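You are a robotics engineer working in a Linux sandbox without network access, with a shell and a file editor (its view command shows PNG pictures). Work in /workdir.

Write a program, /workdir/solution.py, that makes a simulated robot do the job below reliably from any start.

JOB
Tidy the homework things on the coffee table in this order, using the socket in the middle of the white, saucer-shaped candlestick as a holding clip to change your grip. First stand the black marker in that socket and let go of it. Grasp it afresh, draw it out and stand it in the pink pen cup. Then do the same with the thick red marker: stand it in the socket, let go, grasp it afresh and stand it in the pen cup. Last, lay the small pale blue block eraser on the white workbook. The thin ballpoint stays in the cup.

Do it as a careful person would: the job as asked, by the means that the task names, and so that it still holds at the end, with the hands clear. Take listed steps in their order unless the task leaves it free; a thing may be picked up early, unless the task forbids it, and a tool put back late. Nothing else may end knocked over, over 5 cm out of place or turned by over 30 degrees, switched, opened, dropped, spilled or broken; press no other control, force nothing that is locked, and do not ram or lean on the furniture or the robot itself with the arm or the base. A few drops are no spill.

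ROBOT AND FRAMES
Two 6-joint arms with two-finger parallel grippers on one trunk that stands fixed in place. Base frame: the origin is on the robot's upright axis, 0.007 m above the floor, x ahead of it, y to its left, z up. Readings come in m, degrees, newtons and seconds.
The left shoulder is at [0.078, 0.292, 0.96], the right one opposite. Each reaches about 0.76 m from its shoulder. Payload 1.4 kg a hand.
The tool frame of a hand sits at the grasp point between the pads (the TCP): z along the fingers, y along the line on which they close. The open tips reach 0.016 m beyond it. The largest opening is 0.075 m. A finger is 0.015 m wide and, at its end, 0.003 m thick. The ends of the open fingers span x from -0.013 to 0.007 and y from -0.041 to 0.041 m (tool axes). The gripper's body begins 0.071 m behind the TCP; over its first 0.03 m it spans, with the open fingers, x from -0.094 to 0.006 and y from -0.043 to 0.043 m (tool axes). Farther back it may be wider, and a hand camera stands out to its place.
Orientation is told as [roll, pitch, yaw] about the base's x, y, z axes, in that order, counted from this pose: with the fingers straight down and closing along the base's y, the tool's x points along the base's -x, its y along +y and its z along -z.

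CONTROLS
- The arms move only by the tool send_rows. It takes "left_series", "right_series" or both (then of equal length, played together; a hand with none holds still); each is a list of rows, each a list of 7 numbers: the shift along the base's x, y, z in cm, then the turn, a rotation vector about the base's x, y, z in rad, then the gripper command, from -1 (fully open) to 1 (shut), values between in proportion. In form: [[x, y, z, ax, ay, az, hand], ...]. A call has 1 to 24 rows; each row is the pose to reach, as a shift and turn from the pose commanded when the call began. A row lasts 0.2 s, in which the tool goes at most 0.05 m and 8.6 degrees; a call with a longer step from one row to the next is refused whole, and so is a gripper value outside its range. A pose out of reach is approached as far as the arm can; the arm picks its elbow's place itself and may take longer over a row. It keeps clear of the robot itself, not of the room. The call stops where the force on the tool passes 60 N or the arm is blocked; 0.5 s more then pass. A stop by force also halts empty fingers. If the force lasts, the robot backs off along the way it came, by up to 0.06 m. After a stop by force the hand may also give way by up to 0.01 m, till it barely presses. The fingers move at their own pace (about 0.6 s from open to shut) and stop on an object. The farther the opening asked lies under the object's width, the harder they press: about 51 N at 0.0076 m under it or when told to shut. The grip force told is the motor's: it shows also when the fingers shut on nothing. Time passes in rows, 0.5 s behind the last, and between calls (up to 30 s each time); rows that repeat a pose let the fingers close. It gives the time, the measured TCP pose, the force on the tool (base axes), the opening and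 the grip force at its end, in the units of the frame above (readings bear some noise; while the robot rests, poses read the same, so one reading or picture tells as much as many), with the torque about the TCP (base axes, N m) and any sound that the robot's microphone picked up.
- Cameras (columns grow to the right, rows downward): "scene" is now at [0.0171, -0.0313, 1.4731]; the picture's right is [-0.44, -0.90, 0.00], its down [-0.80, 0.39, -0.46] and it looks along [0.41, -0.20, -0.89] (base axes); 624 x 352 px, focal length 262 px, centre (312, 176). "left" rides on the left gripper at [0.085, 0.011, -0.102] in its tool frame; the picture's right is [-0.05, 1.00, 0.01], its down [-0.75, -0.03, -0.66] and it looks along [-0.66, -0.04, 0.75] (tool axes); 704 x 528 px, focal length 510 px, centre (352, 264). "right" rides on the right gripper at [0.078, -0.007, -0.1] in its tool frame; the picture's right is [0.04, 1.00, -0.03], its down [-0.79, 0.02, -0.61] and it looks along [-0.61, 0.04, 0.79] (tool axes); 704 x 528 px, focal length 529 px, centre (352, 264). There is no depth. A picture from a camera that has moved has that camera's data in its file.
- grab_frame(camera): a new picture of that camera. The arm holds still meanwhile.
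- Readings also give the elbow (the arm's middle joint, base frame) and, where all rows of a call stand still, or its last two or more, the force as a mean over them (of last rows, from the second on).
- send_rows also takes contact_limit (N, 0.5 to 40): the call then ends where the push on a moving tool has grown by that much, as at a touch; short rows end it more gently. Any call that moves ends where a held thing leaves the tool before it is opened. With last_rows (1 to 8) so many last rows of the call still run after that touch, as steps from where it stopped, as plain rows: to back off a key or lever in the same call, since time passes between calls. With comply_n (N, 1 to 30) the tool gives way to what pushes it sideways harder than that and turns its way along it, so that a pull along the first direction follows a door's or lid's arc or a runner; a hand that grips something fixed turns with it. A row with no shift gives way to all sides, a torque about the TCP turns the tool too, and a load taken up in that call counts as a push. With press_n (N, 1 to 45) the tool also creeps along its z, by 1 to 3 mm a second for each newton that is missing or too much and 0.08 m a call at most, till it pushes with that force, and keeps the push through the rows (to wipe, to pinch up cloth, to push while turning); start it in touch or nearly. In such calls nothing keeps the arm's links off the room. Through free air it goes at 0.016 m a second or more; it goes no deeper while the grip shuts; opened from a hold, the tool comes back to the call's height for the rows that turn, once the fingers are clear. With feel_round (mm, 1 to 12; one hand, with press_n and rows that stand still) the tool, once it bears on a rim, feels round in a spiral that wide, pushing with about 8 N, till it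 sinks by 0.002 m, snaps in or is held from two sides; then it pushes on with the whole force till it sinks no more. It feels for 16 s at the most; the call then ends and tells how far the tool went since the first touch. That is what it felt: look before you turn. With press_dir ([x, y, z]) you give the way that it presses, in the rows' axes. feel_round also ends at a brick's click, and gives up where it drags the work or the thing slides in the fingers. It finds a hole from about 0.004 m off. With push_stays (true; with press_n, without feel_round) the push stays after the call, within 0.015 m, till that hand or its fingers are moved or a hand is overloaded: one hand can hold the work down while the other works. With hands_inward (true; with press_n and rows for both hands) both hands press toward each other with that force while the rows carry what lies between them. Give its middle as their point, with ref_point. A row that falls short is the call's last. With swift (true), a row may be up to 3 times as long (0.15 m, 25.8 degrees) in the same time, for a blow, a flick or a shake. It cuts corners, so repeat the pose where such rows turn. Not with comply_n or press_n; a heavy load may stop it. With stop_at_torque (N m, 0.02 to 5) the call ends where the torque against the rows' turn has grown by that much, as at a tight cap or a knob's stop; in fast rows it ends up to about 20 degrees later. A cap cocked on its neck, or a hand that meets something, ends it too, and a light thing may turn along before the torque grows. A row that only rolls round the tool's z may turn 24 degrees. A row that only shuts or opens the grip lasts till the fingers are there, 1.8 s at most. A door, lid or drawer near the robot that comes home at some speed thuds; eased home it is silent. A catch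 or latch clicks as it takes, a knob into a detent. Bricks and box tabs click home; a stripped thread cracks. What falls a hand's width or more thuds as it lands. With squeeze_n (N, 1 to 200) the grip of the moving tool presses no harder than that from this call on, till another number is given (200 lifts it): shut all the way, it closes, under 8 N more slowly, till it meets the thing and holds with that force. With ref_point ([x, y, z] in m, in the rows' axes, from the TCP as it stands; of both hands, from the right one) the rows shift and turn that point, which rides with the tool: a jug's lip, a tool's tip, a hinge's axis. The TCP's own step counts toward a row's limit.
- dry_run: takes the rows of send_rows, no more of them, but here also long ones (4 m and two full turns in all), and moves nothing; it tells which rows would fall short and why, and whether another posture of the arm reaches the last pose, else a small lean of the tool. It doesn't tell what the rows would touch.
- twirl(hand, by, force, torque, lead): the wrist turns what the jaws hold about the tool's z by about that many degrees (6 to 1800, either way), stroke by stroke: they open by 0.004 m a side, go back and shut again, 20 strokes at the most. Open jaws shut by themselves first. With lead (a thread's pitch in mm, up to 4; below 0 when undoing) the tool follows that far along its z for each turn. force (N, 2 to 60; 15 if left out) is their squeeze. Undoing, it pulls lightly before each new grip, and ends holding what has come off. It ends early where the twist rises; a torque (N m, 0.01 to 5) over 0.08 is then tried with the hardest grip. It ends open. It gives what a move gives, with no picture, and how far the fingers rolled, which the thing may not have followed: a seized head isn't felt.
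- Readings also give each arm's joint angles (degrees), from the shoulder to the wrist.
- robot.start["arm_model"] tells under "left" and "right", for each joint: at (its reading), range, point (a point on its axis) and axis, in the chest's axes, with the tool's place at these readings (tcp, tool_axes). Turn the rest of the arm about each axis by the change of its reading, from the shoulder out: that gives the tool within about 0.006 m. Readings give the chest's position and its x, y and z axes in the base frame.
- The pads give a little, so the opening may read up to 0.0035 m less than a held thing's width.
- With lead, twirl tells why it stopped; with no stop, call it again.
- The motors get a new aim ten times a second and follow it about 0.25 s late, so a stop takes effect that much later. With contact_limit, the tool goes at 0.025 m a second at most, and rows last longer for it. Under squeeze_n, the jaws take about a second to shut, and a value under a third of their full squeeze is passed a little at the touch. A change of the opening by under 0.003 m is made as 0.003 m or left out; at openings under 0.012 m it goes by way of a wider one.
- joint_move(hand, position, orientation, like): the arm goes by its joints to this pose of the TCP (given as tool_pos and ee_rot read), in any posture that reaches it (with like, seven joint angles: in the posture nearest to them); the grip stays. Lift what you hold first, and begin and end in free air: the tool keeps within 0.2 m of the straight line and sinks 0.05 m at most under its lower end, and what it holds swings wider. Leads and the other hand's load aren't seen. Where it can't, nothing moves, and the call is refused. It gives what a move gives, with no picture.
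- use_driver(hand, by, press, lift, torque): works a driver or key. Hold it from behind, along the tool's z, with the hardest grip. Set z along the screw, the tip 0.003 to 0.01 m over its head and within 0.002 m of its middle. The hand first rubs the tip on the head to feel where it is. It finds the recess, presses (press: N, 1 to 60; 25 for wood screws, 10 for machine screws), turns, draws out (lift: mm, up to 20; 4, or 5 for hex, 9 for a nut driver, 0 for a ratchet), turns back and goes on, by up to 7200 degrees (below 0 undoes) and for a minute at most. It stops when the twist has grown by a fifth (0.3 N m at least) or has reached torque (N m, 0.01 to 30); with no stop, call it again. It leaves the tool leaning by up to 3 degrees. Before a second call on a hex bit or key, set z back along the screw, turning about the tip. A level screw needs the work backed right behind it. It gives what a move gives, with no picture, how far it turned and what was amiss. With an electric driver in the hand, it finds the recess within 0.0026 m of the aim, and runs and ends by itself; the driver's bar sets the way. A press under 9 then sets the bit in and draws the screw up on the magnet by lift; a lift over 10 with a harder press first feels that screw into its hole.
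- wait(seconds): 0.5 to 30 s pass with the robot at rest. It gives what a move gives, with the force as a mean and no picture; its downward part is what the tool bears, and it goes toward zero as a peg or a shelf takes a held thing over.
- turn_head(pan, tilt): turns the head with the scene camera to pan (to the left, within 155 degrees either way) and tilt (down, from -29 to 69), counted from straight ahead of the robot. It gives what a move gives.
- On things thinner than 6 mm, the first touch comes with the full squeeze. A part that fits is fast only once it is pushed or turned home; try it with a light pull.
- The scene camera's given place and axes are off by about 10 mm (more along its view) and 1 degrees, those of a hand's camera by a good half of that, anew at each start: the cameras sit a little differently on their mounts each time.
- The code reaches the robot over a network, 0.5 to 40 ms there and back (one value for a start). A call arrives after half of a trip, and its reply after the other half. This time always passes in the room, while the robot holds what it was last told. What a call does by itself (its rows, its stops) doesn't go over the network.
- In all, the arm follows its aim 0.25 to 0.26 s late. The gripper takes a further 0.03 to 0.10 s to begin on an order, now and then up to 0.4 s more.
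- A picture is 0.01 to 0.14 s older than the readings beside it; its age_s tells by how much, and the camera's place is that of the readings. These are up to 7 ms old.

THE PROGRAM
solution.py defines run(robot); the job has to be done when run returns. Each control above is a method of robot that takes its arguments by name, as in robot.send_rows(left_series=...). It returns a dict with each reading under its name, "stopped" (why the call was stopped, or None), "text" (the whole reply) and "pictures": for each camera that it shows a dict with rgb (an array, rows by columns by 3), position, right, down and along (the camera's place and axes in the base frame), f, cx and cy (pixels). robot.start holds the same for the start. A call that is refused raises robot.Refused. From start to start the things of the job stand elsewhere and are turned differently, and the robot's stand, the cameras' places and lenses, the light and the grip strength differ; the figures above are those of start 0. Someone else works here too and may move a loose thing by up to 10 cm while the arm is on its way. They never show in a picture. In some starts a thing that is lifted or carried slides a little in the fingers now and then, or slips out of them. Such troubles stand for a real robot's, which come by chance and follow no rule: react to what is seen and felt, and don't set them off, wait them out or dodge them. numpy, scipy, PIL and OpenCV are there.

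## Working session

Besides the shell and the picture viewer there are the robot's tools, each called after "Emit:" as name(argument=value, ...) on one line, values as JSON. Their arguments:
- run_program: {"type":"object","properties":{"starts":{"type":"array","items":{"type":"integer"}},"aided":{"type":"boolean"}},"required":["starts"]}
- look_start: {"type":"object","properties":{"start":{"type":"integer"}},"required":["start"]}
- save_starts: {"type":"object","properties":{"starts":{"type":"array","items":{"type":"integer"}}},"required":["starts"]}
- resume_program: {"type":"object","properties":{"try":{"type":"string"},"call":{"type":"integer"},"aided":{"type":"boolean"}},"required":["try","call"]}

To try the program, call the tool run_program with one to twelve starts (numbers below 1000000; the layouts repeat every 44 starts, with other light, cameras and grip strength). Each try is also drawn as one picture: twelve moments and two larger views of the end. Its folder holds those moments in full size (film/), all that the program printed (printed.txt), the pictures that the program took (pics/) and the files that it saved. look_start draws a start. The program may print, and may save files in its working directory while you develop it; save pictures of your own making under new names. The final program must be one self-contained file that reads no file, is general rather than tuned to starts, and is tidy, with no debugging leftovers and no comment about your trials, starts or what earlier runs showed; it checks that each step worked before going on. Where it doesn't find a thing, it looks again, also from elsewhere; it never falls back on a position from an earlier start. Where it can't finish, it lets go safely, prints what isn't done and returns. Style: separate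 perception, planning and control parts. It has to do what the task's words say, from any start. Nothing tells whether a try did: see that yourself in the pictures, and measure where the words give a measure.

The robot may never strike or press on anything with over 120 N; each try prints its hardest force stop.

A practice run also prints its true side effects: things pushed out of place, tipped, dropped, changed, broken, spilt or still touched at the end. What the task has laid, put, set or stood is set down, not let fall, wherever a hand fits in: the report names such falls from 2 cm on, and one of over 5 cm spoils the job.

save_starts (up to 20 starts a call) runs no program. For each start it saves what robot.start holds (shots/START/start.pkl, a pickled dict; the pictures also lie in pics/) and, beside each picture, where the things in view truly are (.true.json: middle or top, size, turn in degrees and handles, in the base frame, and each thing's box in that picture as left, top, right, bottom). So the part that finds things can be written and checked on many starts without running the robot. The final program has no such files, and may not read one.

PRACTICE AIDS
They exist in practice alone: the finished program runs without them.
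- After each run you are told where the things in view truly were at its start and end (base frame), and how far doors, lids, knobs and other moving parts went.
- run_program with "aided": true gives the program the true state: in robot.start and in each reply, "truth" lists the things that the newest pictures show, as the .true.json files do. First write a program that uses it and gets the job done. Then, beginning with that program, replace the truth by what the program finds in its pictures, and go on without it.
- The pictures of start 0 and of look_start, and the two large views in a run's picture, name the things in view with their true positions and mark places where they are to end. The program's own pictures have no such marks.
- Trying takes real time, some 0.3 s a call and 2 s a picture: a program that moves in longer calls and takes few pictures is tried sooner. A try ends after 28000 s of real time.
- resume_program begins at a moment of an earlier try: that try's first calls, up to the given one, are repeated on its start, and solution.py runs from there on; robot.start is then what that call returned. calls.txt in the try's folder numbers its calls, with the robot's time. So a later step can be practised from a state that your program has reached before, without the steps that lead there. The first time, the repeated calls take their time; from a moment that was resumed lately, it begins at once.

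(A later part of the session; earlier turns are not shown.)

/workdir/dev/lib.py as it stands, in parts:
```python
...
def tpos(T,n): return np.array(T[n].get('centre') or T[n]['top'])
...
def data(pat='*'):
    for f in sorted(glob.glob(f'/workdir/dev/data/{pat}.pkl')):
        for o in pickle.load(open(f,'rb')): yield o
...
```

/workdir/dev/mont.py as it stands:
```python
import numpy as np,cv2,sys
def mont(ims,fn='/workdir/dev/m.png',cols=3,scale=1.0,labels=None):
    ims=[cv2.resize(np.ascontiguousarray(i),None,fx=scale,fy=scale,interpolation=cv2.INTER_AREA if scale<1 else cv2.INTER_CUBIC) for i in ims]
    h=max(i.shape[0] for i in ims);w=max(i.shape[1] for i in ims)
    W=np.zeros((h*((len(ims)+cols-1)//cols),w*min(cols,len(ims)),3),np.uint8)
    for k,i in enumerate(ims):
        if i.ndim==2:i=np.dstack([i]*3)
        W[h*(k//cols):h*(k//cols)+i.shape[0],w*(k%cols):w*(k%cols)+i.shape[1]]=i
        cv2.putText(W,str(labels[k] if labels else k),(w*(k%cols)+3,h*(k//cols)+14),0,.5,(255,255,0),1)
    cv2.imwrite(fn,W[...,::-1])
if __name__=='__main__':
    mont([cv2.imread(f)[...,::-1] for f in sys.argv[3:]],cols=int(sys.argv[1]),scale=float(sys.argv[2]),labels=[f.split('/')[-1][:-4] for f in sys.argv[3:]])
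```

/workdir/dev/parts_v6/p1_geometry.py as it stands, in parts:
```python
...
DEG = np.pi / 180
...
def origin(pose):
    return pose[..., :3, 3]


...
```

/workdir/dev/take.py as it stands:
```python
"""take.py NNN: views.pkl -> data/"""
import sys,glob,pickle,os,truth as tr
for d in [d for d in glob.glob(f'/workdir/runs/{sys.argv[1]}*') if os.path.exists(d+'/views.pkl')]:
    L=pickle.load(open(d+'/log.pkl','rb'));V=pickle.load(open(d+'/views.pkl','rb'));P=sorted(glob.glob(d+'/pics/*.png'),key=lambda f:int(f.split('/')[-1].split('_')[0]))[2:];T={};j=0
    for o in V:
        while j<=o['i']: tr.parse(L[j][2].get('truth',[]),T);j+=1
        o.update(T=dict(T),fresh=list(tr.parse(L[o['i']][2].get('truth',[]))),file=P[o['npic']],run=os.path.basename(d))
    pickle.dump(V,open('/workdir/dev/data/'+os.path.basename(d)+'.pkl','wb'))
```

```bash
cd /workdir; for s in 943 1185 1231; do echo == $s; ls runs/023_start$s; cat runs/023_start$s/use.txt; tail -5 runs/023_start$s/calls.txt | cut -c1-200; cat runs/023_start$s/printed.txt; done; cat runs/023_*/use.txt; cat runs/023_start943/trace.txt | head -120
```

```text
== 943
calls.txt
film
film.png
log.pkl
pics
printed.txt
solution.py
trace.txt
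use.txt
views.pkl
387 MB 71 s
402 664.7 s send_rows
403 664.8 s grab_frame
404 668.5 s send_rows
405 668.5 s grab_frame
406 673.8 s send_rows
Trying again: the candlestick is not seen where it was.
Trying again: the left arm was held up on its way.
Trying again: the left arm was held up on its way.
Trying again: the candlestick is not seen where it was.
Trying again: the black marker did not go down to the bottom of the cup.
== 1185
calls.txt
film
film.png
log.pkl
pics
printed.txt
solution.py
trace.txt
use.txt
views.pkl
354 MB 59 s
410 788.4 s send_rows
411 789.6 s send_rows
412 790.7 s send_rows
413 792.7 s send_rows
414 794.6 s send_rows
Trying again: the black marker is not seen where it was.
Trying again: the fingers did not get down beside the eraser.
Trying again: the fingers did not get down beside the eraser.
Trying again: the fingers did not get down beside the eraser.
Trying again: the eraser is not seen where it was.
Trying again: the fingers did not get down beside the eraser.
Trying again: the eraser is not seen where it was.
Not done, as the fingers did not get down beside the eraser: lay the eraser on the workbook.
The hands are not drawn back, as the right arm was held up on its way.
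== 1231
calls.txt
film
film.png
pics
printed.txt
solution.py
296 492.6 s grab_frame
297 500.6 s send_rows
298 504.7 s send_rows
299 508.1 s send_rows
300 508.1 s grab_frame
Trying again: the red marker is not seen where it was.
376 MB 52 s
342 MB 56 s
344 MB 56 s
356 MB 59 s
354 MB 59 s
362 MB 70 s
332 MB 61 s
366 MB 80 s
361 MB 56 s
348 MB 55 s
387 MB 71 s
  0 persist()
  0  survey() -> True
  4   detect(pen cup [0.5 0.  0. ] 0.4500) -> pen cup:0.73
  4   detect(candlestick [0.49 0.14 0.43] 0.3000) -> candlestick:0.84
  4   detect(workbook [0.49 0.14 0.43] 0.4800) -> workbook:0.79
  4   detect(eraser [0.49 0.14 0.43] 0.3300) -> eraser:0.79
  4   detect(red marker [0.49 0.14 0.43] 0.3000) -> red marker:0.77
 18   detect(candlestick [0.46 0.3  0.44] 0.0900 -0.0500 -0.0250 0.0000 0.0250 0.0500) -> candlestick:0.87
 18   detect(pen cup [0.49 0.14 0.44] 0.0900 -0.0500 -0.0250 0.0000 0.0250 0.0500) -> pen cup:0.70
 18   detect(candlestick [0.46 0.3  0.44] 0.0900 -0.0500 -0.0250 0.0000 0.0250 0.0500) -> candlestick:0.86
 18   detect(pen cup [0.49 0.14 0.44] 0.0900 -0.0500 -0.0250 0.0000 0.0250 0.0500) -> pen cup:0.69
 18   detect(candlestick [0.46 0.3  0.44] 0.0900 -0.0500 -0.0250 0.0000 0.0250 0.0500) -> candlestick:0.85
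 18   detect(pen cup [0.49 0.14 0.44] 0.0900 -0.0500 -0.0250 0.0000 0.0250 0.0500) -> pen cup:0.73
 18   detect(candlestick [0.46 0.3  0.44] 0.0900 -0.0500 -0.0250 0.0000 0.0250 0.0500) -> candlestick:0.83
 18   detect(pen cup [0.49 0.14 0.44] 0.0900 -0.0500 -0.0250 0.0000 0.0250 0.0500) -> pen cup:0.68
 18   detect(candlestick [0.46 0.3  0.44] 0.0900 -0.0500 -0.0250 0.0000 0.0250 0.0500) -> candlestick:0.87
 18   detect(pen cup [0.49 0.14 0.44] 0.0900 -0.0500 -0.0250 0.0000 0.0250 0.0500) -> pen cup:0.72
 18   detect(candlestick [0.46 0.3  0.44] 0.0900 -0.0500 -0.0250 0.0000 0.0250 0.0500) -> candlestick:0.85
 18   detect(pen cup [0.49 0.14 0.44] 0.0900 -0.0500 -0.0250 0.0000 0.0250 0.0500) -> pen cup:0.75
 18 persist()
 18  look_over_table() -> True
 18   find(eraser) -> True
 20    check(eraser) -> 0.0034
 20     detect(eraser [0.28 0.14 0.45] 0.1200) -> eraser:0.82
 20   find(red marker) -> True
 22    check(red marker) -> 0.0033
 22     detect_pen(red marker [0.29 0.08 0.45] 0.1200) -> red marker:0.85
 22   find(workbook) -> True
 39    detect(candlestick [0.44 0.29 0.45] 0.0900 -0.0500 -0.0250 0.0000 0.0250 0.0500) -> candlestick:0.87
 39    detect(pen cup [0.46 0.13 0.44] 0.0900 -0.0500 -0.0250 0.0000 0.0250 0.0500) -> pen cup:0.73
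 39    detect(candlestick [0.44 0.29 0.45] 0.0900 -0.0500 -0.0250 0.0000 0.0250 0.0500) -> candlestick:0.88
 39    detect(pen cup [0.46 0.13 0.44] 0.0900 -0.0500 -0.0250 0.0000 0.0250 0.0500) -> pen cup:0.72
 39    detect(candlestick [0.44 0.29 0.45] 0.0900 -0.0500 -0.0250 0.0000 0.0250 0.0500) -> candlestick:0.83
 39    detect(pen cup [0.46 0.13 0.44] 0.0900 -0.0500 -0.0250 0.0000 0.0250 0.0500) -> pen cup:0.79
 39    detect(candlestick [0.44 0.29 0.45] 0.0900 -0.0500 -0.0250 0.0000 0.0250 0.0500) -> candlestick:0.87
 39    detect(pen cup [0.46 0.13 0.44] 0.0900 -0.0500 -0.0250 0.0000 0.0250 0.0500) -> pen cup:0.71
 39    detect(candlestick [0.44 0.29 0.45] 0.0900 -0.0500 -0.0250 0.0000 0.0250 0.0500) -> candlestick:0.86
 39    detect(pen cup [0.46 0.13 0.44] 0.0900 -0.0500 -0.0250 0.0000 0.0250 0.0500) -> pen cup:0.73
 39    detect(candlestick [0.44 0.29 0.45] 0.0900 -0.0500 -0.0250 0.0000 0.0250 0.0500) -> candlestick:0.75
 39    detect(pen cup [0.46 0.13 0.44] 0.0900 -0.0500 -0.0250 0.0000 0.0250 0.0500) -> pen cup:0.69
 42    check(workbook) -> 0.0050
 42     detect(workbook [ 0.41 -0.17  0.44] 0.1200) -> workbook:0.83
 42   find_standing(ballpoint pen cup) -> True
 46    check(pen cup) -> 0.0009
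 46     detect(pen cup [0.46 0.13 0.44] 0.1200) -> pen cup:0.67
 48    check(pen cup) -> 0.0019
 48     detect(pen cup [0.46 0.13 0.44] 0.1200) -> pen cup:0.69
 48    detect_standing(ballpoint pen cup) -> ballpoint:0.81
 48 persist()
 48  advance_marker(black marker) !! the left arm was held up on its way
 48   locate(black marker)
 48    find(black marker) -> True
 50     check(black marker [0.29 0.08 0.44] 0.2000) -> inf
 50      detect_pen(black marker [0.29 0.08 0.44] 0.2000) -> black marker:0.71
 52     check(black marker) -> 0.0006
 52      detect_pen(black marker [0.28 0.01 0.45] 0.1200) -> black marker:0.73
 52     check(red marker) -> 0.0050
 52      detect_pen(red marker [0.28 0.07 0.45] 0.1200) -> red marker:0.85
 52   plan_pick(black marker) -> 0.0105 left
 54   track_pen(black marker) -> True
 58   touch_down(left 0.0080) -> -0.0032
 63   grasp(left black marker)
 65   deliver(left candlestick) !! the left arm was held up on its way
 74    detect_socket(candlestick:0.00 0.0160) -> None
 74    measure_held(black marker:0.00) -> black marker:0.23
 77    detect_socket(candlestick:0.00 0.0160) -> None
 77    find(candlestick) -> True
 79     check(candlestick) -> 0.0175
 79      detect(candlestick [0.43 0.29 0.44] 0.1200) -> candlestick:0.86
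 81     check(candlestick) -> 0.0009
 81      detect(candlestick [0.44 0.31 0.44] 0.1200) -> candlestick:0.85
 89    detect_socket(candlestick:0.00 0.0160) -> candlestick:0.00
 89    measure_held(black marker:0.23) -> black marker:0.29
 92    detect_socket(candlestick:0.00 0.0030) -> candlestick:0.00
 92    measure_held(black marker:0.23) -> black marker:0.31
 96    find(candlestick) !! the left arm was held up on its way
 99  touch_down(left) -> -0.0008
111  advance_marker(black marker) -> False
111   locate(black marker)
111    find(black marker) -> True
113     check(black marker) -> 0.0343
113      detect_pen(black marker [0.34 0.22 0.45] 0.1200) -> black marker:0.60
115     check(black marker) -> 0.0013
115      detect_pen(black marker [0.37 0.14 0.45] 0.1200) -> black marker:0.76
115     check(red marker) -> 0.0038
115      detect_pen(red marker [0.28 0.08 0.45] 0.1200) -> red marker:0.81
115   plan_pick(black marker) -> 0.0107 left
117   track_pen(black marker) -> True
121   touch_down(left 0.0080) -> -0.0028
126   grasp(left black marker)
128   deliver(left candlestick)
137    detect_socket(candlestick:0.00 0.0160) -> None
137    measure_held(black marker:0.00) -> black marker:0.53
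140    detect_socket(candlestick:0.00 0.0160) -> None
140    find(candlestick) -> True
142     check(candlestick) -> 0.1233
142      detect(candlestick [0.44 0.31 0.44] 0.1200) -> candlestick:0.75
144     check(candlestick) -> 0.0016
144      detect(candlestick [0.48 0.19 0.44] 0.1200) -> candlestick:0.63
152    detect_socket(candlestick:0.00 0.0160) -> candlestick:0.00
152    measure_held(black marker:0.53) -> black marker:0.58
155    detect_socket(candlestick:0.00 0.0030) -> candlestick:0.00
155    measure_held(black marker:0.53) -> black marker:0.57
158    detect_socket(candlestick:0.00 0.0030) -> None
158    measure_held(black marker:0.53) -> black marker:0.54
160    touch_down(left 0.0120 [-0. -0. -1.]) -> inf
169    touch_down(left 0.0220 [-0. -0. -1.]) -> 0.0024
180  advance_marker(black marker) -> False
180   locate(black marker) -> candlestick
180    find_standing(black marker candlestick) -> True
182     check(candlestick) -> 0.0004
182      detect(candlestick [0.48 0.19 0.44] 0.1200) -> candlestick:0.67
184     check(candlestick) -> 0.0004
184      detect(candlestick [0.48 0.19 0.44] 0.1200) -> candlestick:0.57
184     detect_standing(black marker candlestick) -> black marker:0.65
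184   find(pen cup) -> True
186    check(pen cup) -> nan
186     detect(pen cup [0.46 0.13 0.44] 0.1200) -> None
189    check(pen cup [0.46 0.13 0.44] 0.2000) -> nan
189     detect(pen cup [0.46 0.13 0.44] 0.2000) -> Nonecat: runs/023_start1231/use.txt: No such file or directory
```

View /workdir/runs/023_start943/film.png

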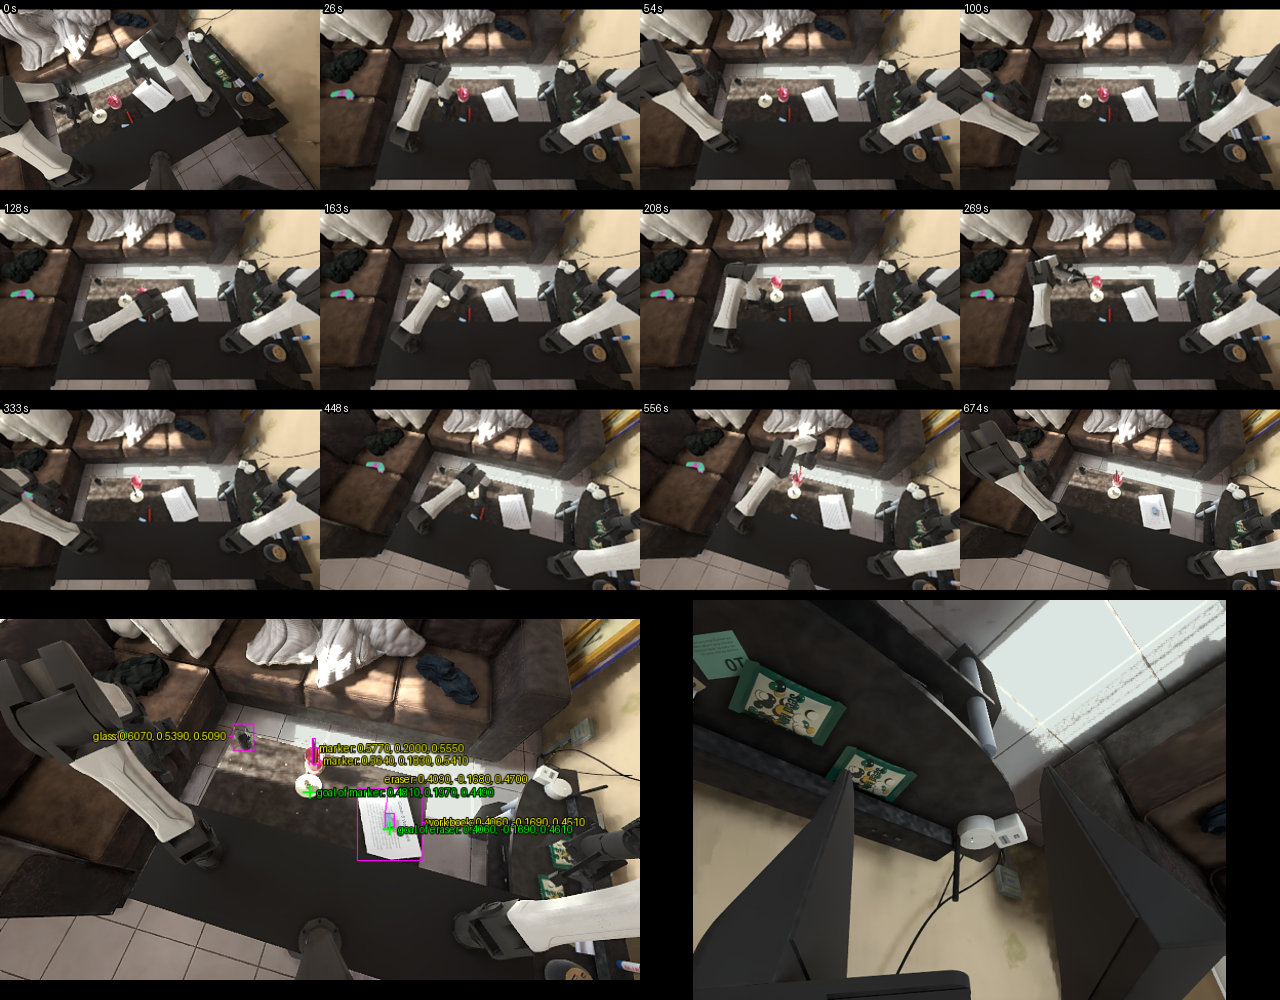

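```bash
cd /workdir/dev; export OMP_NUM_THREADS=1; cp -r parts parts_v7; python3 take.py 023 2>&1 | tail -2; cat ev.py st.py w.py z.py; python3 ev.py 023_943 60 112
```

```text
"""ev.py RUN [a b]: key events with the markers' true state"""
import pickle,sys,re,numpy as np,truth as tr
d='/workdir/runs/'+sys.argv[1].replace('_','_start');a,b=(list(map(int,sys.argv[2:4]))+[0,9999])[:2] if len(sys.argv)>2 else (0,9999)
L=pickle.load(open(d+'/log.pkl','rb'));T={};S=[]
for n,k,r in L: tr.parse(r.get('truth',[]),T);S.append(dict(T))
prev=None
for l in open(d+'/trace.txt'):
    i=int(l.split()[0]);t=l.strip().split(None,1)[1].replace(' marker','').replace('candlestick','cs').replace('pen cup','cup').replace('ballpoint','bp')
    if not a<=i<=b or re.match(r'detect\(|check|persist|detect_pen|locate|deliver|glance|survey|look_over|detect_socket.*> cs|track_pen.*True|advance.*(True|False)|find.*True',t): continue
    t=re.sub(r'(left|right) 0.0\d+ \[(.*)\]',lambda m:m[1]+' lean%.0f'%np.degrees(np.arcsin(min(1,np.hypot(*map(float,m[2].split()[:2]))))),t)
    if 'lean' in t and 'inf' in t: continue
    for k in('black','red'):
        if k in t and k in S[i] and re.match('detect_st|measure',t): t+=' t%.0f'%S[i][k].get('tilt',0)
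    t=re.sub(r'-> (black|red|bp):','',t).replace('detect_standing','ds').replace('measure_held','mh').replace('touch_down','td').replace('find_standing','fs').replace(' -> ','>')
    if t!=prev: print(i,t,end='; ')
    prev=t
print()
"""st.py RUN a b [pen]: compact steps; pen's middle relative to the socket (or cup)"""
import pickle,sys,numpy as np,truth as tr
L=pickle.load(open('/workdir/runs/'+sys.argv[1].replace('_','_start')+'/log.pkl','rb'));a,b=map(int,sys.argv[2:4]);T={}
f=lambda v,d=0:','.join('%.*f'%(d,x) for x in v).replace('-0,','0,')
for i,(n,k,r) in enumerate(L[:b+1]):
    tr.parse(r.get('truth',[]),T)
    if 'left_tool_pos' not in r: continue
    if i>=a and n=='send_rows':
        s='left' if 'left_series' in k else 'right';R=np.array(k[s+'_series']);x=''
        if len(sys.argv)>4:
            t=T[sys.argv[4]];h=T['pen cup']['centre']-np.r_[0,0,.0585] if len(sys.argv)>5 else T['white candlestick_top']['top'];x='| '+f((np.array(t['centre'])-h-[0,0,t['size'][2]/2])*1e3)+' t%.0f'%t.get('tilt',0)
        print(i,'c',f(R[-1,:3]*10),'g',f((np.array(r[s+'_tool_pos'])-last[s+'_tool_pos'])*1000,1),'F',f(r[s+'_contact_force']),x,r['stopped'] or '','REACH'*('out of reach' in r['text']),*([r[s+'_gripper_width']] if abs(r[s+'_gripper_width']-last[s+'_gripper_width'])>.0004 else []),*[l[:90] for l in r['text'].split('\n') if 'sound' in l or 'thud' in l or 'left the' in l])
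    last=r
"""w.py scale run:i,i ... : whole views with beliefs"""
from lib import *
ims=[];lab=[];sc=float(sys.argv[1]);K={k.name:k for k in KN.values()}
for a in sys.argv[2:]:
    r,I=a.split(':');D={o['i']:o for o in data(r.replace('_','_start'))}
    for i in (I.split(',') if '-' not in I else [i for i in D if int(I.split('-')[0])<=i<=int(I.split('-')[1])]):
        o=D[int(i)];v=Plain(o);t=Table();t.error.value[0]=-.43;ERASER.size.value=o.get('esize',np.zeros(3))
        B=[Body(K[n],t,P,[0]*6) for n,(P,_) in o['things'].items()]+([Held(K[o['load'][0]],o['load'][1])] if o['load'] else [])
        im=np.clip((v.rgb/255.)**.7*255,0,255).astype(np.uint8)
        for b in B:
            for u in Outline(b,v).pixels[::3]: cv2.circle(im,tuple(np.clip(u,-99,9999).round().astype(int).tolist()),1,(0,255,0),-1)
            if isinstance(b.kind,Pen): cv2.circle(im,tuple(np.clip(v.pixels(b.in_camera(v,np.array([.55*b.kind.length*Z])))[0],-99,9999).astype(int).tolist()),4,(255,255,0),-1)
        ims.append(im[:470]);lab.append(f'{r} {i}')
mont(ims,cols=int(1770//(704*sc)),labels=lab,scale=sc)
"""z.py run:i,i : zoom round the held pen's lower end"""
from lib import *
ims=[];lab=[];K={k.name:k for k in KN.values()}
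for a in sys.argv[1:]:
    r,I=a.split(':');D={o['i']:o for o in data(r.replace('_','_start'))}
    for i in I.split(','):
        o=D[int(i)];v=Plain(o);L=Held(K[o['load'][0]],o['load'][1]);e=v.pixels(L.in_camera(v,np.array([-.35*L.kind.length*Z])))[0]
        im=np.clip((v.rgb/255.)**.6*255,0,255).astype(np.uint8);M=np.array([[3,0,290-3*e[0]],[0,3,260-3*e[1]]]);im=cv2.warpAffine(im,M,(580,560),flags=cv2.INTER_CUBIC)
        for u in Outline(L,v).pixels[::3]: cv2.circle(im,tuple((M@np.r_[u,1]).round().astype(int).tolist()),1,(0,255,0),-1)
        ims.append(im);lab.append(f'{r} {i}')
mont(ims,cols=3,labels=lab,scale=1)
63 grasp(left black); 74 detect_socket(cs:0.00 0.0160)>None; 74 mh(black:0.00) 0.23 t1; 77 detect_socket(cs:0.00 0.0160)>None; 89 mh(black:0.23) 0.29 t6; 92 mh(black:0.23) 0.31 t8; 96 find(cs) !! the left arm was held up on its way; 99 td(left)>-0.0008; 
```

```bash
cd /workdir/dev; export OMP_NUM_THREADS=1; cat lib.py; cat t_mh.py; cat tp.py
```

```text
import pickle,glob,time,sys,os,truth as tr
from mont import mont
for _f in sorted(glob.glob('/workdir/dev/parts/p*.py')): exec(compile(open(_f).read(),_f,'exec'))
np.set_printoptions(precision=1,suppress=True,linewidth=220)
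def told(st,c): return frame(Rotation.from_euler('xyz',st[c+'_ee_rot'],degrees=True).as_matrix()@np.diag([-1.,1,-1]),st[c+'_tool_pos'])
KN={'black':BLACK,'red':RED,'eraser':ERASER,'workbook':WORKBOOK,'pen cup':CUP,'white candlestick_top':CANDLESTICK,'ballpoint pen':BALLPOINT}
def tpos(T,n): return np.array(T[n].get('centre') or T[n]['top'])
def draw(view,bodies,k=1,gamma=.7):
    im=np.clip((view.rgb/255.)**gamma*255,0,255).astype(np.uint8);im[view.free==0]//=2
    im=cv2.resize(im,None,fx=k,fy=k,interpolation=cv2.INTER_CUBIC)
    for b in bodies:
        if b is None: continue
        for u in (b if isinstance(b,Outline) else Outline(b,view)).pixels:
            x,y=((u+.5)*k).astype(int)
            if 0<=x<im.shape[1] and 0<=y<im.shape[0]: im[y:y+2,x:x+2]=(0,255,0)
    return im
class Plain(HandView):
    def __init__(s,o):
        C=o['cam'];View.__init__(s,dict(rgb=np.ascontiguousarray(cv2.imread(o['file'])[...,::-1]),f=o['f'],cx=352,cy=264,right=C[:3,0],down=C[:3,1],along=C[:3,2],position=C[:3,3]));s.o=o;s.opening=o['opening'];s.hide_hand()
    def tool(s): return s.o['tool']
    def mount(s): return inverse(s.o['tool'])@s.o['cam']
    def unknowns(s): return []
def data(pat='*'):
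    for f in sorted(glob.glob(f'/workdir/dev/data/{pat}.pkl')):
        for o in pickle.load(open(f,'rb')): yield o
def world_of(o):
    W=World();W.table.error.value[0]=o['h']-.43
    for k in KN.values():
        if k.name in o['things']:
            P,rest=o['things'][k.name];b=W.resting(k,0*Z,0,.001);b.guess=shift(-o['h']*Z)@P
            if rest: W.things[k]=b
    return W
def strip(v,P,k=3,w=14,l=125):
    a=P[:3,2];c=P[:3,3];s=unit(np.cross(a,c-v.camera()[:3,3]))
    pts=c+np.arange(-l,l,1/k)[None,:,None]/1000*a+np.arange(-w,w,1/k)[:,None,None]/1000*s
    im=sample(v.rgb,v.project(pts),cv2.INTER_CUBIC);return ((im/255.)**.6*255).astype(np.uint8)
def offset(o): return (o['things']['candlestick'][0][:3,3]-tpos(o['T'],'white candlestick_top'))*LEVEL
if os.path.exists('/workdir/dev/m.png'): os.remove('/workdir/dev/m.png')
from lib import *
def episodes(pat):
    cur=[]
    for o in data(pat):
        ok=o['load'] and o['load'][0]!='eraser' and 'candlestick' in o['things']
        if ok:
            k=KN[o['load'][0].split()[0]];e=pen_ends(o['tool']@o['load'][1],k)[0]-origin(o['things']['candlestick'][0]);ok=norm(e*LEVEL)<.04 and e[2]<.13
        if ok and (not cur or (cur[-1]['run']==o['run'] and cur[-1]['prior'][1]==o['prior'][1])): cur.append(o)
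        else:
            if len(cur)>=3: yield cur[:3]
            cur=[o] if ok else []
def views_of(E):
    V=[]
    for o in E:
        W=world_of(o);v=Plain(o);k=KN[o['load'][0].split()[0]];v.hide(Outline(Held(k,o['load'][1]),v).pixels,3);o['hole']=W.detect_socket(v,W.things[CANDLESTICK],.016)
        v.hide_hand(margin=0)
        for edge in v.known_edges: cv2.polylines(v.free,[edge.round().astype(np.int32)],True,0,7)
        V.append(v)
    return V,k
if __name__=='__main__':
  seen=set()
  for E in episodes(sys.argv[1]):
    if (E[0]['run'],E[0]['prior'][1]) in seen: continue
    seen.add((E[0]['run'],E[0]['prior'][1]));V,k=views_of(E);H=E[0]['prior'][0]
    for n in ((1,2,3) if len(sys.argv)>2 else (3,)):
        views=V[:n];st=climb(Held(k,H),views,ACROSS_FINELY,SETTLED,ACROSS_FINELY);sl=climb(Held(k,H),views,ACROSS_FINELY,IN_THE_FINGERS,ACROSS_FINELY,PITCH_FINELY,SHIFT_FINELY)
        f=lambda b:'%.2f e%.2f %s'%(b.score,lower_end_clearness(b,views),b.error.value[:5]*[1e3,1e3,1e3,57,57])
        print(E[0]['run'][1:3]+'_'+E[0]['run'][9:],k.name[0],E[0]['i'],f(st),'|',f(sl))
        if len(sys.argv)>2:
            for b in(st,sl): print('    ',*pen_edges(b,views[-1]))
"""tp.py RUN thing [a b]: true place whenever it changes"""
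import os,pickle,sys,numpy as np,truth as tr
L=pickle.load(open('/workdir/runs/'+sys.argv[1].replace('_','_start')+'/log.pkl','rb'));T={};p=None
a,b=map(int,sys.argv[3:5]) if len(sys.argv)>3 else (0,9999)
for i,(n,k,r) in enumerate(L):
    tr.parse(r.get('truth',[]),T)
    t=[v for k,v in T.items() if sys.argv[2] in k]
    if t and a<=i<=b:
        t=t[0];c=np.array(t.get('centre',t.get('top')))
        if p is None or np.linalg.norm(c-p)>float(os.environ.get("TH",.004)): print(i,*(c*1e3).round().astype(int),"t%d"%t.get("tilt",0),end='; ');p=c
print()
```

```bash
cd /workdir/dev; export OMP_NUM_THREADS=1; python3 st.py 023_943 58 112 black; python3 tp.py 023_943 "white cand" 0 140;python3 tp.py 023_943 "pen cup" 0 140; python3 w.py .6 023_943:54-92
```

```text
58 c -4,1,-17 g -3.6,3.0,-16.8 F -1,1,3 | -66,-284,-106 t90  
59 c 0,0,-2 g 0.6,-1.4,-1.7 F -1,1,3 | -66,-284,-106 t90  
60 c 1,0,-3 g 0.8,-0.6,-3.9 F 0,2,2 | -66,-284,-106 t90  
61 c 0,0,-3 g 0.5,-0.7,-1.5 F -1,2,5 | -66,-284,-106 t90  
62 c 0,1,-3 g 0.3,0.1,-0.1 F -2,3,7 | -66,-284,-106 t90  
63 c 0,0,4 g 0.1,-0.2,0.2 F 0,0,4 | -66,-284,-106 t90  
64 c 0,0,0 g 0.6,-1.6,-0.1 F 0,0,1 | -66,-284,-106 t90   0.0088
65 c 7,-3,58 g 0.7,6.1,49.6 F 1,-1,-4 | -67,-279,-57 t90  
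66 c 119,225,218 g 121.9,219.0,217.5 F 0,-3,-4 | -13,-123,89 t42  
67 c 30,16,-52 g 30.4,17.0,-45.5 F -1,1,3 | -28,-67,17 t1  
69 c -23,41,7 g -26.1,43.5,1.4 F -1,-1,-2 | -55,-21,18 t1  
71 c 73,-39,-9 g 76.6,-41.3,-1.7 F -2,1,3 | 21,-62,16 t1  
73 c -27,43,4 g -22.0,39.8,2.2 F -1,-3,1 | 0,-24,18 t1  
75 c -8,-8,-31 g -8.1,-6.3,-19.8 F 0,1,7 | -7,-27,-0 t1  
76 c 0,4,-20 g 2.2,0.5,-1.8 F -1,0,10 | -6,-27,-0 t1  
78 c 40,-57,76 g 29.4,-47.1,38.5 F 0,1,-2 | 35,-153,60 t44  
80 c 30,113,-33 g 33.0,109.5,-24.5 F -2,0,2 | 45,-55,40 t48  
82 c -30,-82,8 g -27.6,-81.5,7.5 F -1,0,3 | 33,-36,18 t5  
84 c -58,2,-5 g -56.4,-0.1,-4.6 F 0,0,1 | -23,-34,15 t6  
86 c -18,43,7 g -22.9,46.4,4.9 F -1,-3,0 | -45,9,19 t6  
88 c 47,1,-7 g 48.6,0.4,-2.6 F 0,0,3 | 0,10,16 t6  
90 c -6,-11,-28 g -4.0,-11.4,-18.2 F -1,0,7 | -3,9,-0 t8  
91 c 1,5,-19 g 1.5,2.3,-1.3 F -2,-1,12 | -3,10,-0 t8  
93 c 3,2,-30 g 8.5,0.0,-2.2 F -1,-1,18 | 1,9,-0 t8  
94 c -7,-1,-34 g 4.4,-3.2,-2.2 F -3,-2,28 | 4,8,-0 t9  
95 c 7,1,34 g -5.5,4.2,2.2 F 1,0,11 | 1,10,-0 t8  
96 c 5,0,28 g 1.2,4.3,2.6 F 1,0,4 | 1,12,-0 t7  
97 c -46,69,-22 g -53.8,67.5,-60.7 F 1,1,-2 | -13,118,7 t73  
98 c 46,-69,22 g 66.2,-72.7,49.2 F 1,0,5 | -17,65,-6 t24   0.0088
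99 c -112,-47,-144 g -126.5,-42.8,-165.1 F 0,0,3 | -130,-53,-48 t106  
100 c 0,0,-2 g 0.1,0.0,-1.1 F 0,0,2 | -130,-53,-50 t106  
101 c 1,0,-9 g 1.0,-0.6,-9.3 F 2,1,4 | -128,-53,-58 t106  
102 c 1,0,-6 g 2.5,0.9,-5.6 F 0,-1,3 | -127,-53,-64 t106  
103 c 1,0,-4 g 1.6,-1.0,-4.0 F 0,-1,2 | -126,-53,-68 t106  
104 c 1,0,-3 g 1.3,0.3,-3.2 F 0,0,3 | -125,-54,-71 t106  
105 c 1,0,-3 g -0.2,0.0,-3.0 F 0,0,2 | -125,-54,-74 t106  
106 c 1,0,-3 g 1.3,-0.3,-2.5 F 0,0,5 | -124,-54,-77 t106   0.0084
107 c 1,0,-3 g 0.1,-0.1,-0.3 F -3,0,12 | -124,-54,-77 t106  
108 c 1,0,-3 g 0.2,0.1,-0.3 F -2,2,17 | -124,-54,-77 t105  
109 c 0,0,0 g 6.1,0.6,1.1 F 1,0,2 | -108,-50,-106 t90   0.0266
110 c 7,-1,67 g -3.8,-1.1,54.6 F 1,0,-2 | -109,-50,-106 t90  
111 c 0,0,0 g -1.7,0.2,-0.3 F 0,0,-3 | -109,-50,-106 t90   0.0749
112 c 29,-56,61 g 28.8,-51.1,59.5 F 0,1,-2 | -109,-50,-106 t90  
0 434 292 449 t0; 67 435 312 449 t0; 90 435 307 449 t0; 97 487 197 449 t0; 98 483 196 449 t0; 
0 457 132 507 t0; 66 447 162 507 t0; 67 464 233 507 t0; 71 489 213 507 t0; 78 493 209 507 t0; 80 526 238 507 t0; 82 530 239 507 t0; 97 570 192 507 t0; 
```

View /workdir/dev/m.png

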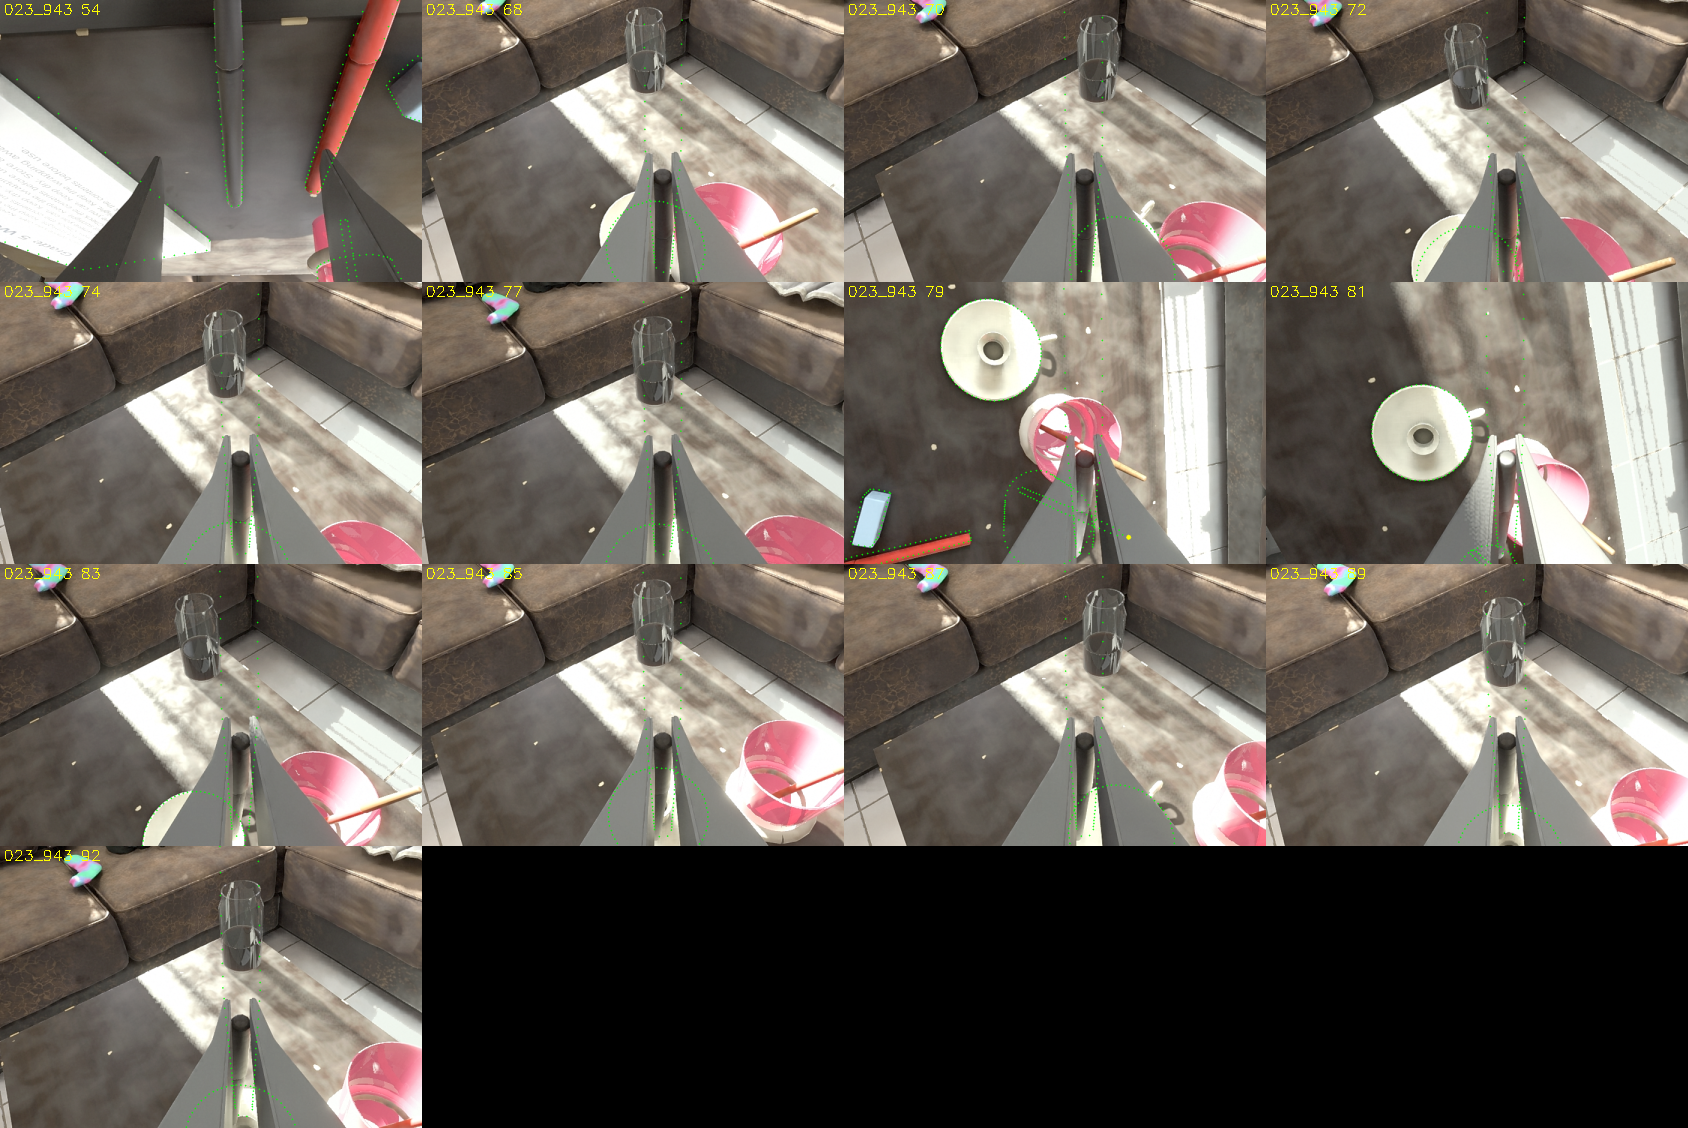

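```bash
cd /workdir/dev; export OMP_NUM_THREADS=1; python3 tp.py 023_943 black 0 64; cat t_jump.py; for r in 020 022 023; do python3 t_jump.py $r; done; cd ../runs; for d in 023_*; do echo $d $(stat -c %y $d/solution.py | cut -c12-19) $(ls -t $d/pics | tail -1 | xargs -I{} stat -c %y $d/pics/{} | cut -c12-19) $(ls -t $d/pics | head -1 | xargs -I{} stat -c %y $d/pics/{} | cut -c12-19) $(stat -c %y $d/film.png | cut -c12-19); done; ls 023_start1231/pics | tail -8; dmesg 2>/dev/null | tail -5; free -m; cat /sys/fs/cgroup/memory.events /sys/fs/cgroup/memory.peak /sys/fs/cgroup/memory.max 2>/dev/null; df -h /workdir /tmp; du -sh /workdir/runs
```

```text
0 284 11 451 t90; 56 368 8 451 t90; 
import glob,pickle,sys,numpy as np,truth as tr
for d in sorted(sum((glob.glob('/workdir/runs/%s_start*'%p) for p in sys.argv[1:]),[])):
    L=pickle.load(open(d+'/log.pkl','rb'));T={};P={};out=[];w=[.07,.07];shut=-99
    for i,(n,k,r) in enumerate(L):
        tr.parse(r.get('truth',[]),T)
        if 'left_gripper_width' in r and max(r['left_grip_force'],r['right_grip_force'])>5: shut=i
        for n,t in T.items():
            p=np.array(t.get('centre') or t.get('top'))
            if n in P and np.linalg.norm((p-P[n])[:2])>.02 and abs(p[2]-P[n][2])<.004 and i-shut>2 and (n not in('black','red') or t.get('tilt',0)>80): out.append(f'{n}@{i}:{np.linalg.norm(p-P[n])*1e3:.0f}')
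            P[n]=p
    pr=open(d+'/printed.txt').read().replace('Trying again: the ','').replace(' is not seen where it was.','?').split('\n')
    if out or any(pr): print(d[14:],out,[p[:30] for p in pr if p][:4])
020_start41 [] ['black marker did not go into t', 'black marker did not go into t', 'black marker did not go into t', 'black marker did not go into t']
020_start43 ['black@55:70'] ['black marker?']
020_start61 [] ['left arm has no clear way.']
020_start86 ['black@50:94'] ['black marker?']
022_start440 [] ['eraser?']
022_start485 ['black@49:64'] ['fingers did not shut on the bl']
022_start576 [] ['black marker slipped out of th']
022_start621 ['black@58:89'] ['black marker?', 'black marker is not to be foun']
022_start666 ['red@144:97'] ['red marker?']
022_start712 ['black@56:30'] []
022_start758 ['black@54:81'] ['fingers did not shut on the bl']
022_start803 ['black@34:75'] ['black marker?']
022_start894 ['red@156:89'] ['fingers did not shut on the re']
023_start1001 ['red@40:73'] ['workbook?']
023_start1139 ['red@156:60'] ['fingers did not shut on the re']
023_start1185 [] ['black marker?', 'fingers did not get down besid', 'fingers did not get down besid', 'fingers did not get down besid']
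023_start1001 21:03:22 00:00:00 00:00:00 00:00:00
023_start1047 21:03:16 00:00:00 00:00:00 00:00:00
023_start1093 21:02:24 00:00:00 00:00:00 00:00:00
023_start1139 21:01:04 00:00:00 00:00:00 00:00:00
023_start1185 21:02:02 00:00:00 00:00:00 00:00:00
023_start1231 21:01:04 00:00:00 00:00:00 00:00:00
023_start1277 21:03:00 00:00:00 00:00:00 00:00:00
023_start41 21:01:47 00:00:00 00:00:00 00:00:00
023_start61 21:00:47 00:00:00 00:00:00 00:00:00
023_start621 21:00:44 00:00:00 00:00:00 00:00:00
023_start712 21:02:07 00:00:00 00:00:00 00:00:00
023_start943 21:03:22 00:00:00 00:00:00 00:00:00
304_left.json
304_left.png
334_left.json
334_left.png
336_left.json
336_left.png
341_right.json
341_right.png
               total        used        free      shared  buff/cache   available
Mem:            3984         366        3416          13         434        3618
Swap:              0           0           0
Filesystem      Size  Used Avail Use% Mounted on
/dev/vda        252G  6.4G   75G   8% /
/dev/vda        252G  6.4G   75G   8% /
4.2G	/workdir/runsTraceback (most recent call last):
  File "/workdir/dev/t_jump.py", line 3, in <module>
    L=pickle.load(open(d+'/log.pkl','rb'));T={};P={};out=[];w=[.07,.07];shut=-99
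                  ~~~~^^^^^^^^^^^^^^^^^^^
FileNotFoundError: [Errno 2] No such file or directory: '/workdir/runs/023_start1231/log.pkl'
```

```bash
cd /workdir/dev; export OMP_NUM_THREADS=1; sed -n '/advance_eraser/,$p' ../runs/023_start1185/trace.txt | grep -v "detect(" | cut -c1-110 | head -70;  python3 tp.py 023_1185 eraser
```

```text
268  advance_eraser() !! the fingers did not get down beside the eraser
268   find(workbook) -> True
273    check(workbook) -> 0.0005
273   find(eraser) -> True
278    check(eraser) -> 0.0005
278   plan_pick(eraser) -> 0.0060 right
283   check(eraser) -> 0.0146
287   touch_down(right -0.0010) -> -0.0155
293  advance_eraser() !! the fingers did not get down beside the eraser
293   find(workbook) -> True
295    check(workbook) -> 0.0008
295   find(eraser) -> True
300    check(eraser) -> 0.0131
302    check(eraser) -> 0.0022
302   plan_pick(eraser) -> 0.0060 right
307   check(eraser) -> 0.0135
311   touch_down(right -0.0010) -> -0.0197
317  advance_eraser() !! the fingers did not get down beside the eraser
317   find(workbook) -> True
320    check(workbook) -> 0.0004
320   find(eraser) -> True
324    check(eraser) -> 0.0123
326    check(eraser) -> 0.0009
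326   plan_pick(eraser) -> 0.0060 right
331   check(eraser) -> 0.0115
335   touch_down(right -0.0010) -> -0.0160
341  advance_eraser() !! the eraser is not seen where it was
341   find(workbook) -> True
344    check(workbook) -> 0.0010
344   find(eraser) -> True
348    check(eraser) -> 0.0105
348   plan_pick(eraser) -> 0.0060 right
353   check(eraser) -> 0.0157
353  advance_eraser() !! the fingers did not get down beside the eraser
353   find(workbook) -> True
355    check(workbook) -> 0.0014
355   find(eraser) -> True
359    check(eraser) -> 0.0149
361    check(eraser) -> 0.0007
361   plan_pick(eraser) -> 0.0060 right
366   check(eraser) -> 0.0178
370   touch_down(right -0.0010) -> -0.0145
378  advance_eraser() !! the eraser is not seen where it was
378   find(workbook) -> True
381    check(workbook) -> 0.0015
381   find(eraser) -> True
385    check(eraser) -> 0.0164
387    check(eraser) -> 0.0013
387   plan_pick(eraser) -> 0.0060 right
392   check(eraser) -> 0.0165
392  advance_eraser() !! the fingers did not get down beside the eraser
392   find(workbook) -> True
394    check(workbook) -> 0.0009
394   find(eraser) -> True
398    check(eraser) -> 0.0148
400    check(eraser) -> 0.0012
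400   plan_pick(eraser) -> 0.0060 right
404   check(eraser) -> 0.0159
408   touch_down(right -0.0010) -> -0.0258
0 460 78 453 t0; 413 454 78 453 t0; 
```

```bash
cd /workdir/dev; export OMP_NUM_THREADS=1; python3 st.py 023_1185 283 294;  python3 st.py 023_1185 404 414; cat > /tmp/a.py <<'EOF'
import sys;sys.path.insert(0,'/workdir/dev')
from lib import *
for o in data('023_start1185'):
    if o['i']<42 and o['i']>18 or 268<o['i']<310:
        print(o['i'],o['side'],'h',round((o['h']-o['T']['eraser']['centre'][2]+o['T']['eraser']['size'][2]/2)*1e3,1),*[(n[:4],(origin(o['things'][n][0])-tpos(o['T'],t))[:2]*1e3) for n,t in(('eraser','eraser'),('candlestick','white candlestick_top'),('pen cup','pen cup'),('workbook','workbook')) if n in o['things'] and t in o['T']],o['esize']*100,o['q']/DEG)
print(o['T']['eraser'])
EOF
python3 /tmp/a.py | sed 's/array//g'; python3 w.py .8 023_1185:278,283,300,302
```

```text
284 c 0,0,0 g 0.9,0.9,0.5 F -3,-4,4    0.0449
285 c 13,-3,-24 g 13.5,0.1,-22.5 F -4,-5,6   
286 c -2,1,-13 g -2.2,-0.4,-14.4 F -7,-8,9   
287 c -2,4,-15 g 2.0,3.1,-13.7 F -3,-4,5   
288 c 0,0,-2 g 0.9,-0.8,-2.2 F -1,-3,3   
289 c -1,0,-3 g -2.7,-0.4,-3.4 F -5,-7,8   
290 c 0,0,-3 g 6.6,9.3,10.4 F -4,-4,8   
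291 c 0,0,12 g -16.7,-15.0,-15.8 F 4,4,-6   
292 c 12,3,72 g 11.5,2.2,71.5 F 3,4,-5   
293 c 0,0,0 g -0.1,0.1,0.0 F 3,4,-4    0.0751
294 c 7,-351,152 g 10.6,-343.6,155.1 F 3,2,-3   
405 c 0,0,0 g 0.2,0.2,0.3 F -3,-4,4    0.0449
406 c 18,1,-23 g 19.8,2.9,-21.7 F -4,-5,6   
407 c -5,4,-13 g -2.3,1.8,-13.6 F -5,-5,6   
408 c -2,1,-16 g 2.5,4.3,-9.6 F -2,-3,5   
409 c 0,0,-2 g 9.4,12.1,14.8 F -1,-2,6   
410 c -2,-2,-8 g -0.8,0.4,-2.9 F 2,2,4   
411 c -1,-1,-3 g -1.0,0.3,-1.4 F 1,2,6   REACH
412 c 0,0,4 g -2.9,0.4,-0.8 F 5,7,0   
413 c 12,4,53 g -10.9,-24.6,15.4 F 1,1,-1   
414 c -12,-4,-53 g -1.7,4.6,-38.3 F -7,-6,8   
20 left h 2.5 ('eras', ([5.7, 1.6])) ('cand', ([4.9, 1.3])) ('pen ', ([5.8, 1.7])) ('work', ([ 1.9, -4.4])) [ 1.2 -0.1  0.1] [-47.7  86.8  65.1  28.9  27.6  93.3]
22 left h 2.5 ('eras', ([5.7, 1.6])) ('cand', ([4.9, 1.3])) ('pen ', ([5.8, 1.7])) ('work', ([ 1.9, -4.4])) [ 1.2 -0.1  0.1] [-48.1  88.6  43.2  53.7  23.8  85.8]
27 right h 0.3 ('eras', ([-1.5, -1.9])) ('cand', ([-1.7, -3.2])) ('pen ', ([-1.7, -3.1])) ('work', ([-6. , -8.7])) [ 1.2 -0.1  0.1] [29.8 53.1 64.2 50.9 18.2 50.7]
29 right h 0.3 ('eras', ([-1.5, -1.9])) ('cand', ([-1.7, -3.2])) ('pen ', ([-1.7, -3.1])) ('work', ([-6. , -8.7])) [ 1.2 -0.1  0.1] [18.  85.7 34.8 45.6 57.4 89.2]
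31 right h 0.3 ('eras', ([-1.5, -1.9])) ('cand', ([-1.7, -3.2])) ('pen ', ([-1.7, -3.1])) ('work', ([-6. , -8.7])) [ 1.2 -0.1  0.1] [ 15.3  74.3  76.  -18.6  51.6 110. ]
34 right h 0.3 ('eras', ([-1.5, -1.9])) ('cand', ([-1.7, -3.2])) ('pen ', ([-1.7, -3.1])) ('work', ([-6. , -8.7])) [ 1.2 -0.1  0.1] [ 64.8  73.   39.   65.  -49.5 -26.8]
36 right h 0.3 ('eras', ([-1.5, -1.9])) ('cand', ([-1.7, -3.2])) ('pen ', ([-1.7, -3.1])) ('work', ([-6. , -8.7])) [ 1.2 -0.1  0.1] [ 60.1  91.2  53.2  -9.1 -55.1 -99.1]
38 right h 0.3 ('eras', ([-1.5, -1.9])) ('cand', ([-1.7, -3.2])) ('pen ', ([-1.7, -3.1])) ('work', ([-6. , -8.7])) [1.4 0.1 0.2] [  32.8   59.7   86.9  -11.4    1.2 -105.7]
273 right h 0.7 ('eras', ([-1.6, -2.4])) ('cand', ([-0.4, -3.7])) ('pen ', ([-2.3, -3.6])) ('work', ([-4.6, -3. ])) [1.3 0.  0.3] [ 17.8  64.4  35.6  81.9 -32.3 -56.9]
278 left h 0.8 ('eras', ([-1.8, -2.4])) ('cand', ([-0.4, -3.7])) ('pen ', ([-2.2, -3.6])) ('work', ([-4.5, -3. ])) [1.7 0.3 0.5] [ -11.    87.5   62.7   30.   -24.9 -107.2]
283 right h -0.1 ('eras', ([10. ,  0.5])) ('cand', ([-0.4, -3.7])) ('pen ', ([-2. , -3.8])) ('work', ([-5. , -3.7])) [  3.   -0.  -11.6] [ 49.8  94.8  44.8   8.  -20.2  34. ]
295 right h -0.0 ('eras', ([10.1,  0.4])) ('cand', ([-0.4, -3.7])) ('pen ', ([-2., -4.])) ('work', ([-4.6, -4.1])) [  3.    0.  -11.6] [ 22.5  67.2  65.2  53.8 -29.7 -35.5]
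300 left h -0.0 ('eras', ([-2.6, -2.8])) ('cand', ([-0.4, -3.7])) ('pen ', ([-2., -4.])) ('work', ([-4.6, -4.1])) [  3.3   0.4 -12.1] [ -10.7   80.5   75.5   10.1  -17.3 -111.5]
302 left h 0.5 ('eras', ([-1.5, -2.6])) ('cand', ([-0.4, -3.7])) ('pen ', ([-1.8, -4.1])) ('work', ([-4.6, -4.2])) [ 2.3 -0.7 -6.7] [-23.3  80.7  64.9  32.9  -2.3 -96.8]
307 right h 0.2 ('eras', ([9.8, 0.4])) ('cand', ([-0.4, -3.7])) ('pen ', ([-1.7, -4.2])) ('work', ([-4.8, -4.4])) [ 2.6 -0.8 -9.2] [ 49.8  95.1  44.3   8.1 -19.9  33.7]
{'name': 'eraser', 'centre': [0.46, 0.078, 0.453], 'size': [0.023, 0.061, 0.027], 'yaw': 104.0, 'tilt': 0, 'foot_top_z': [0.44, 0.467]}
```

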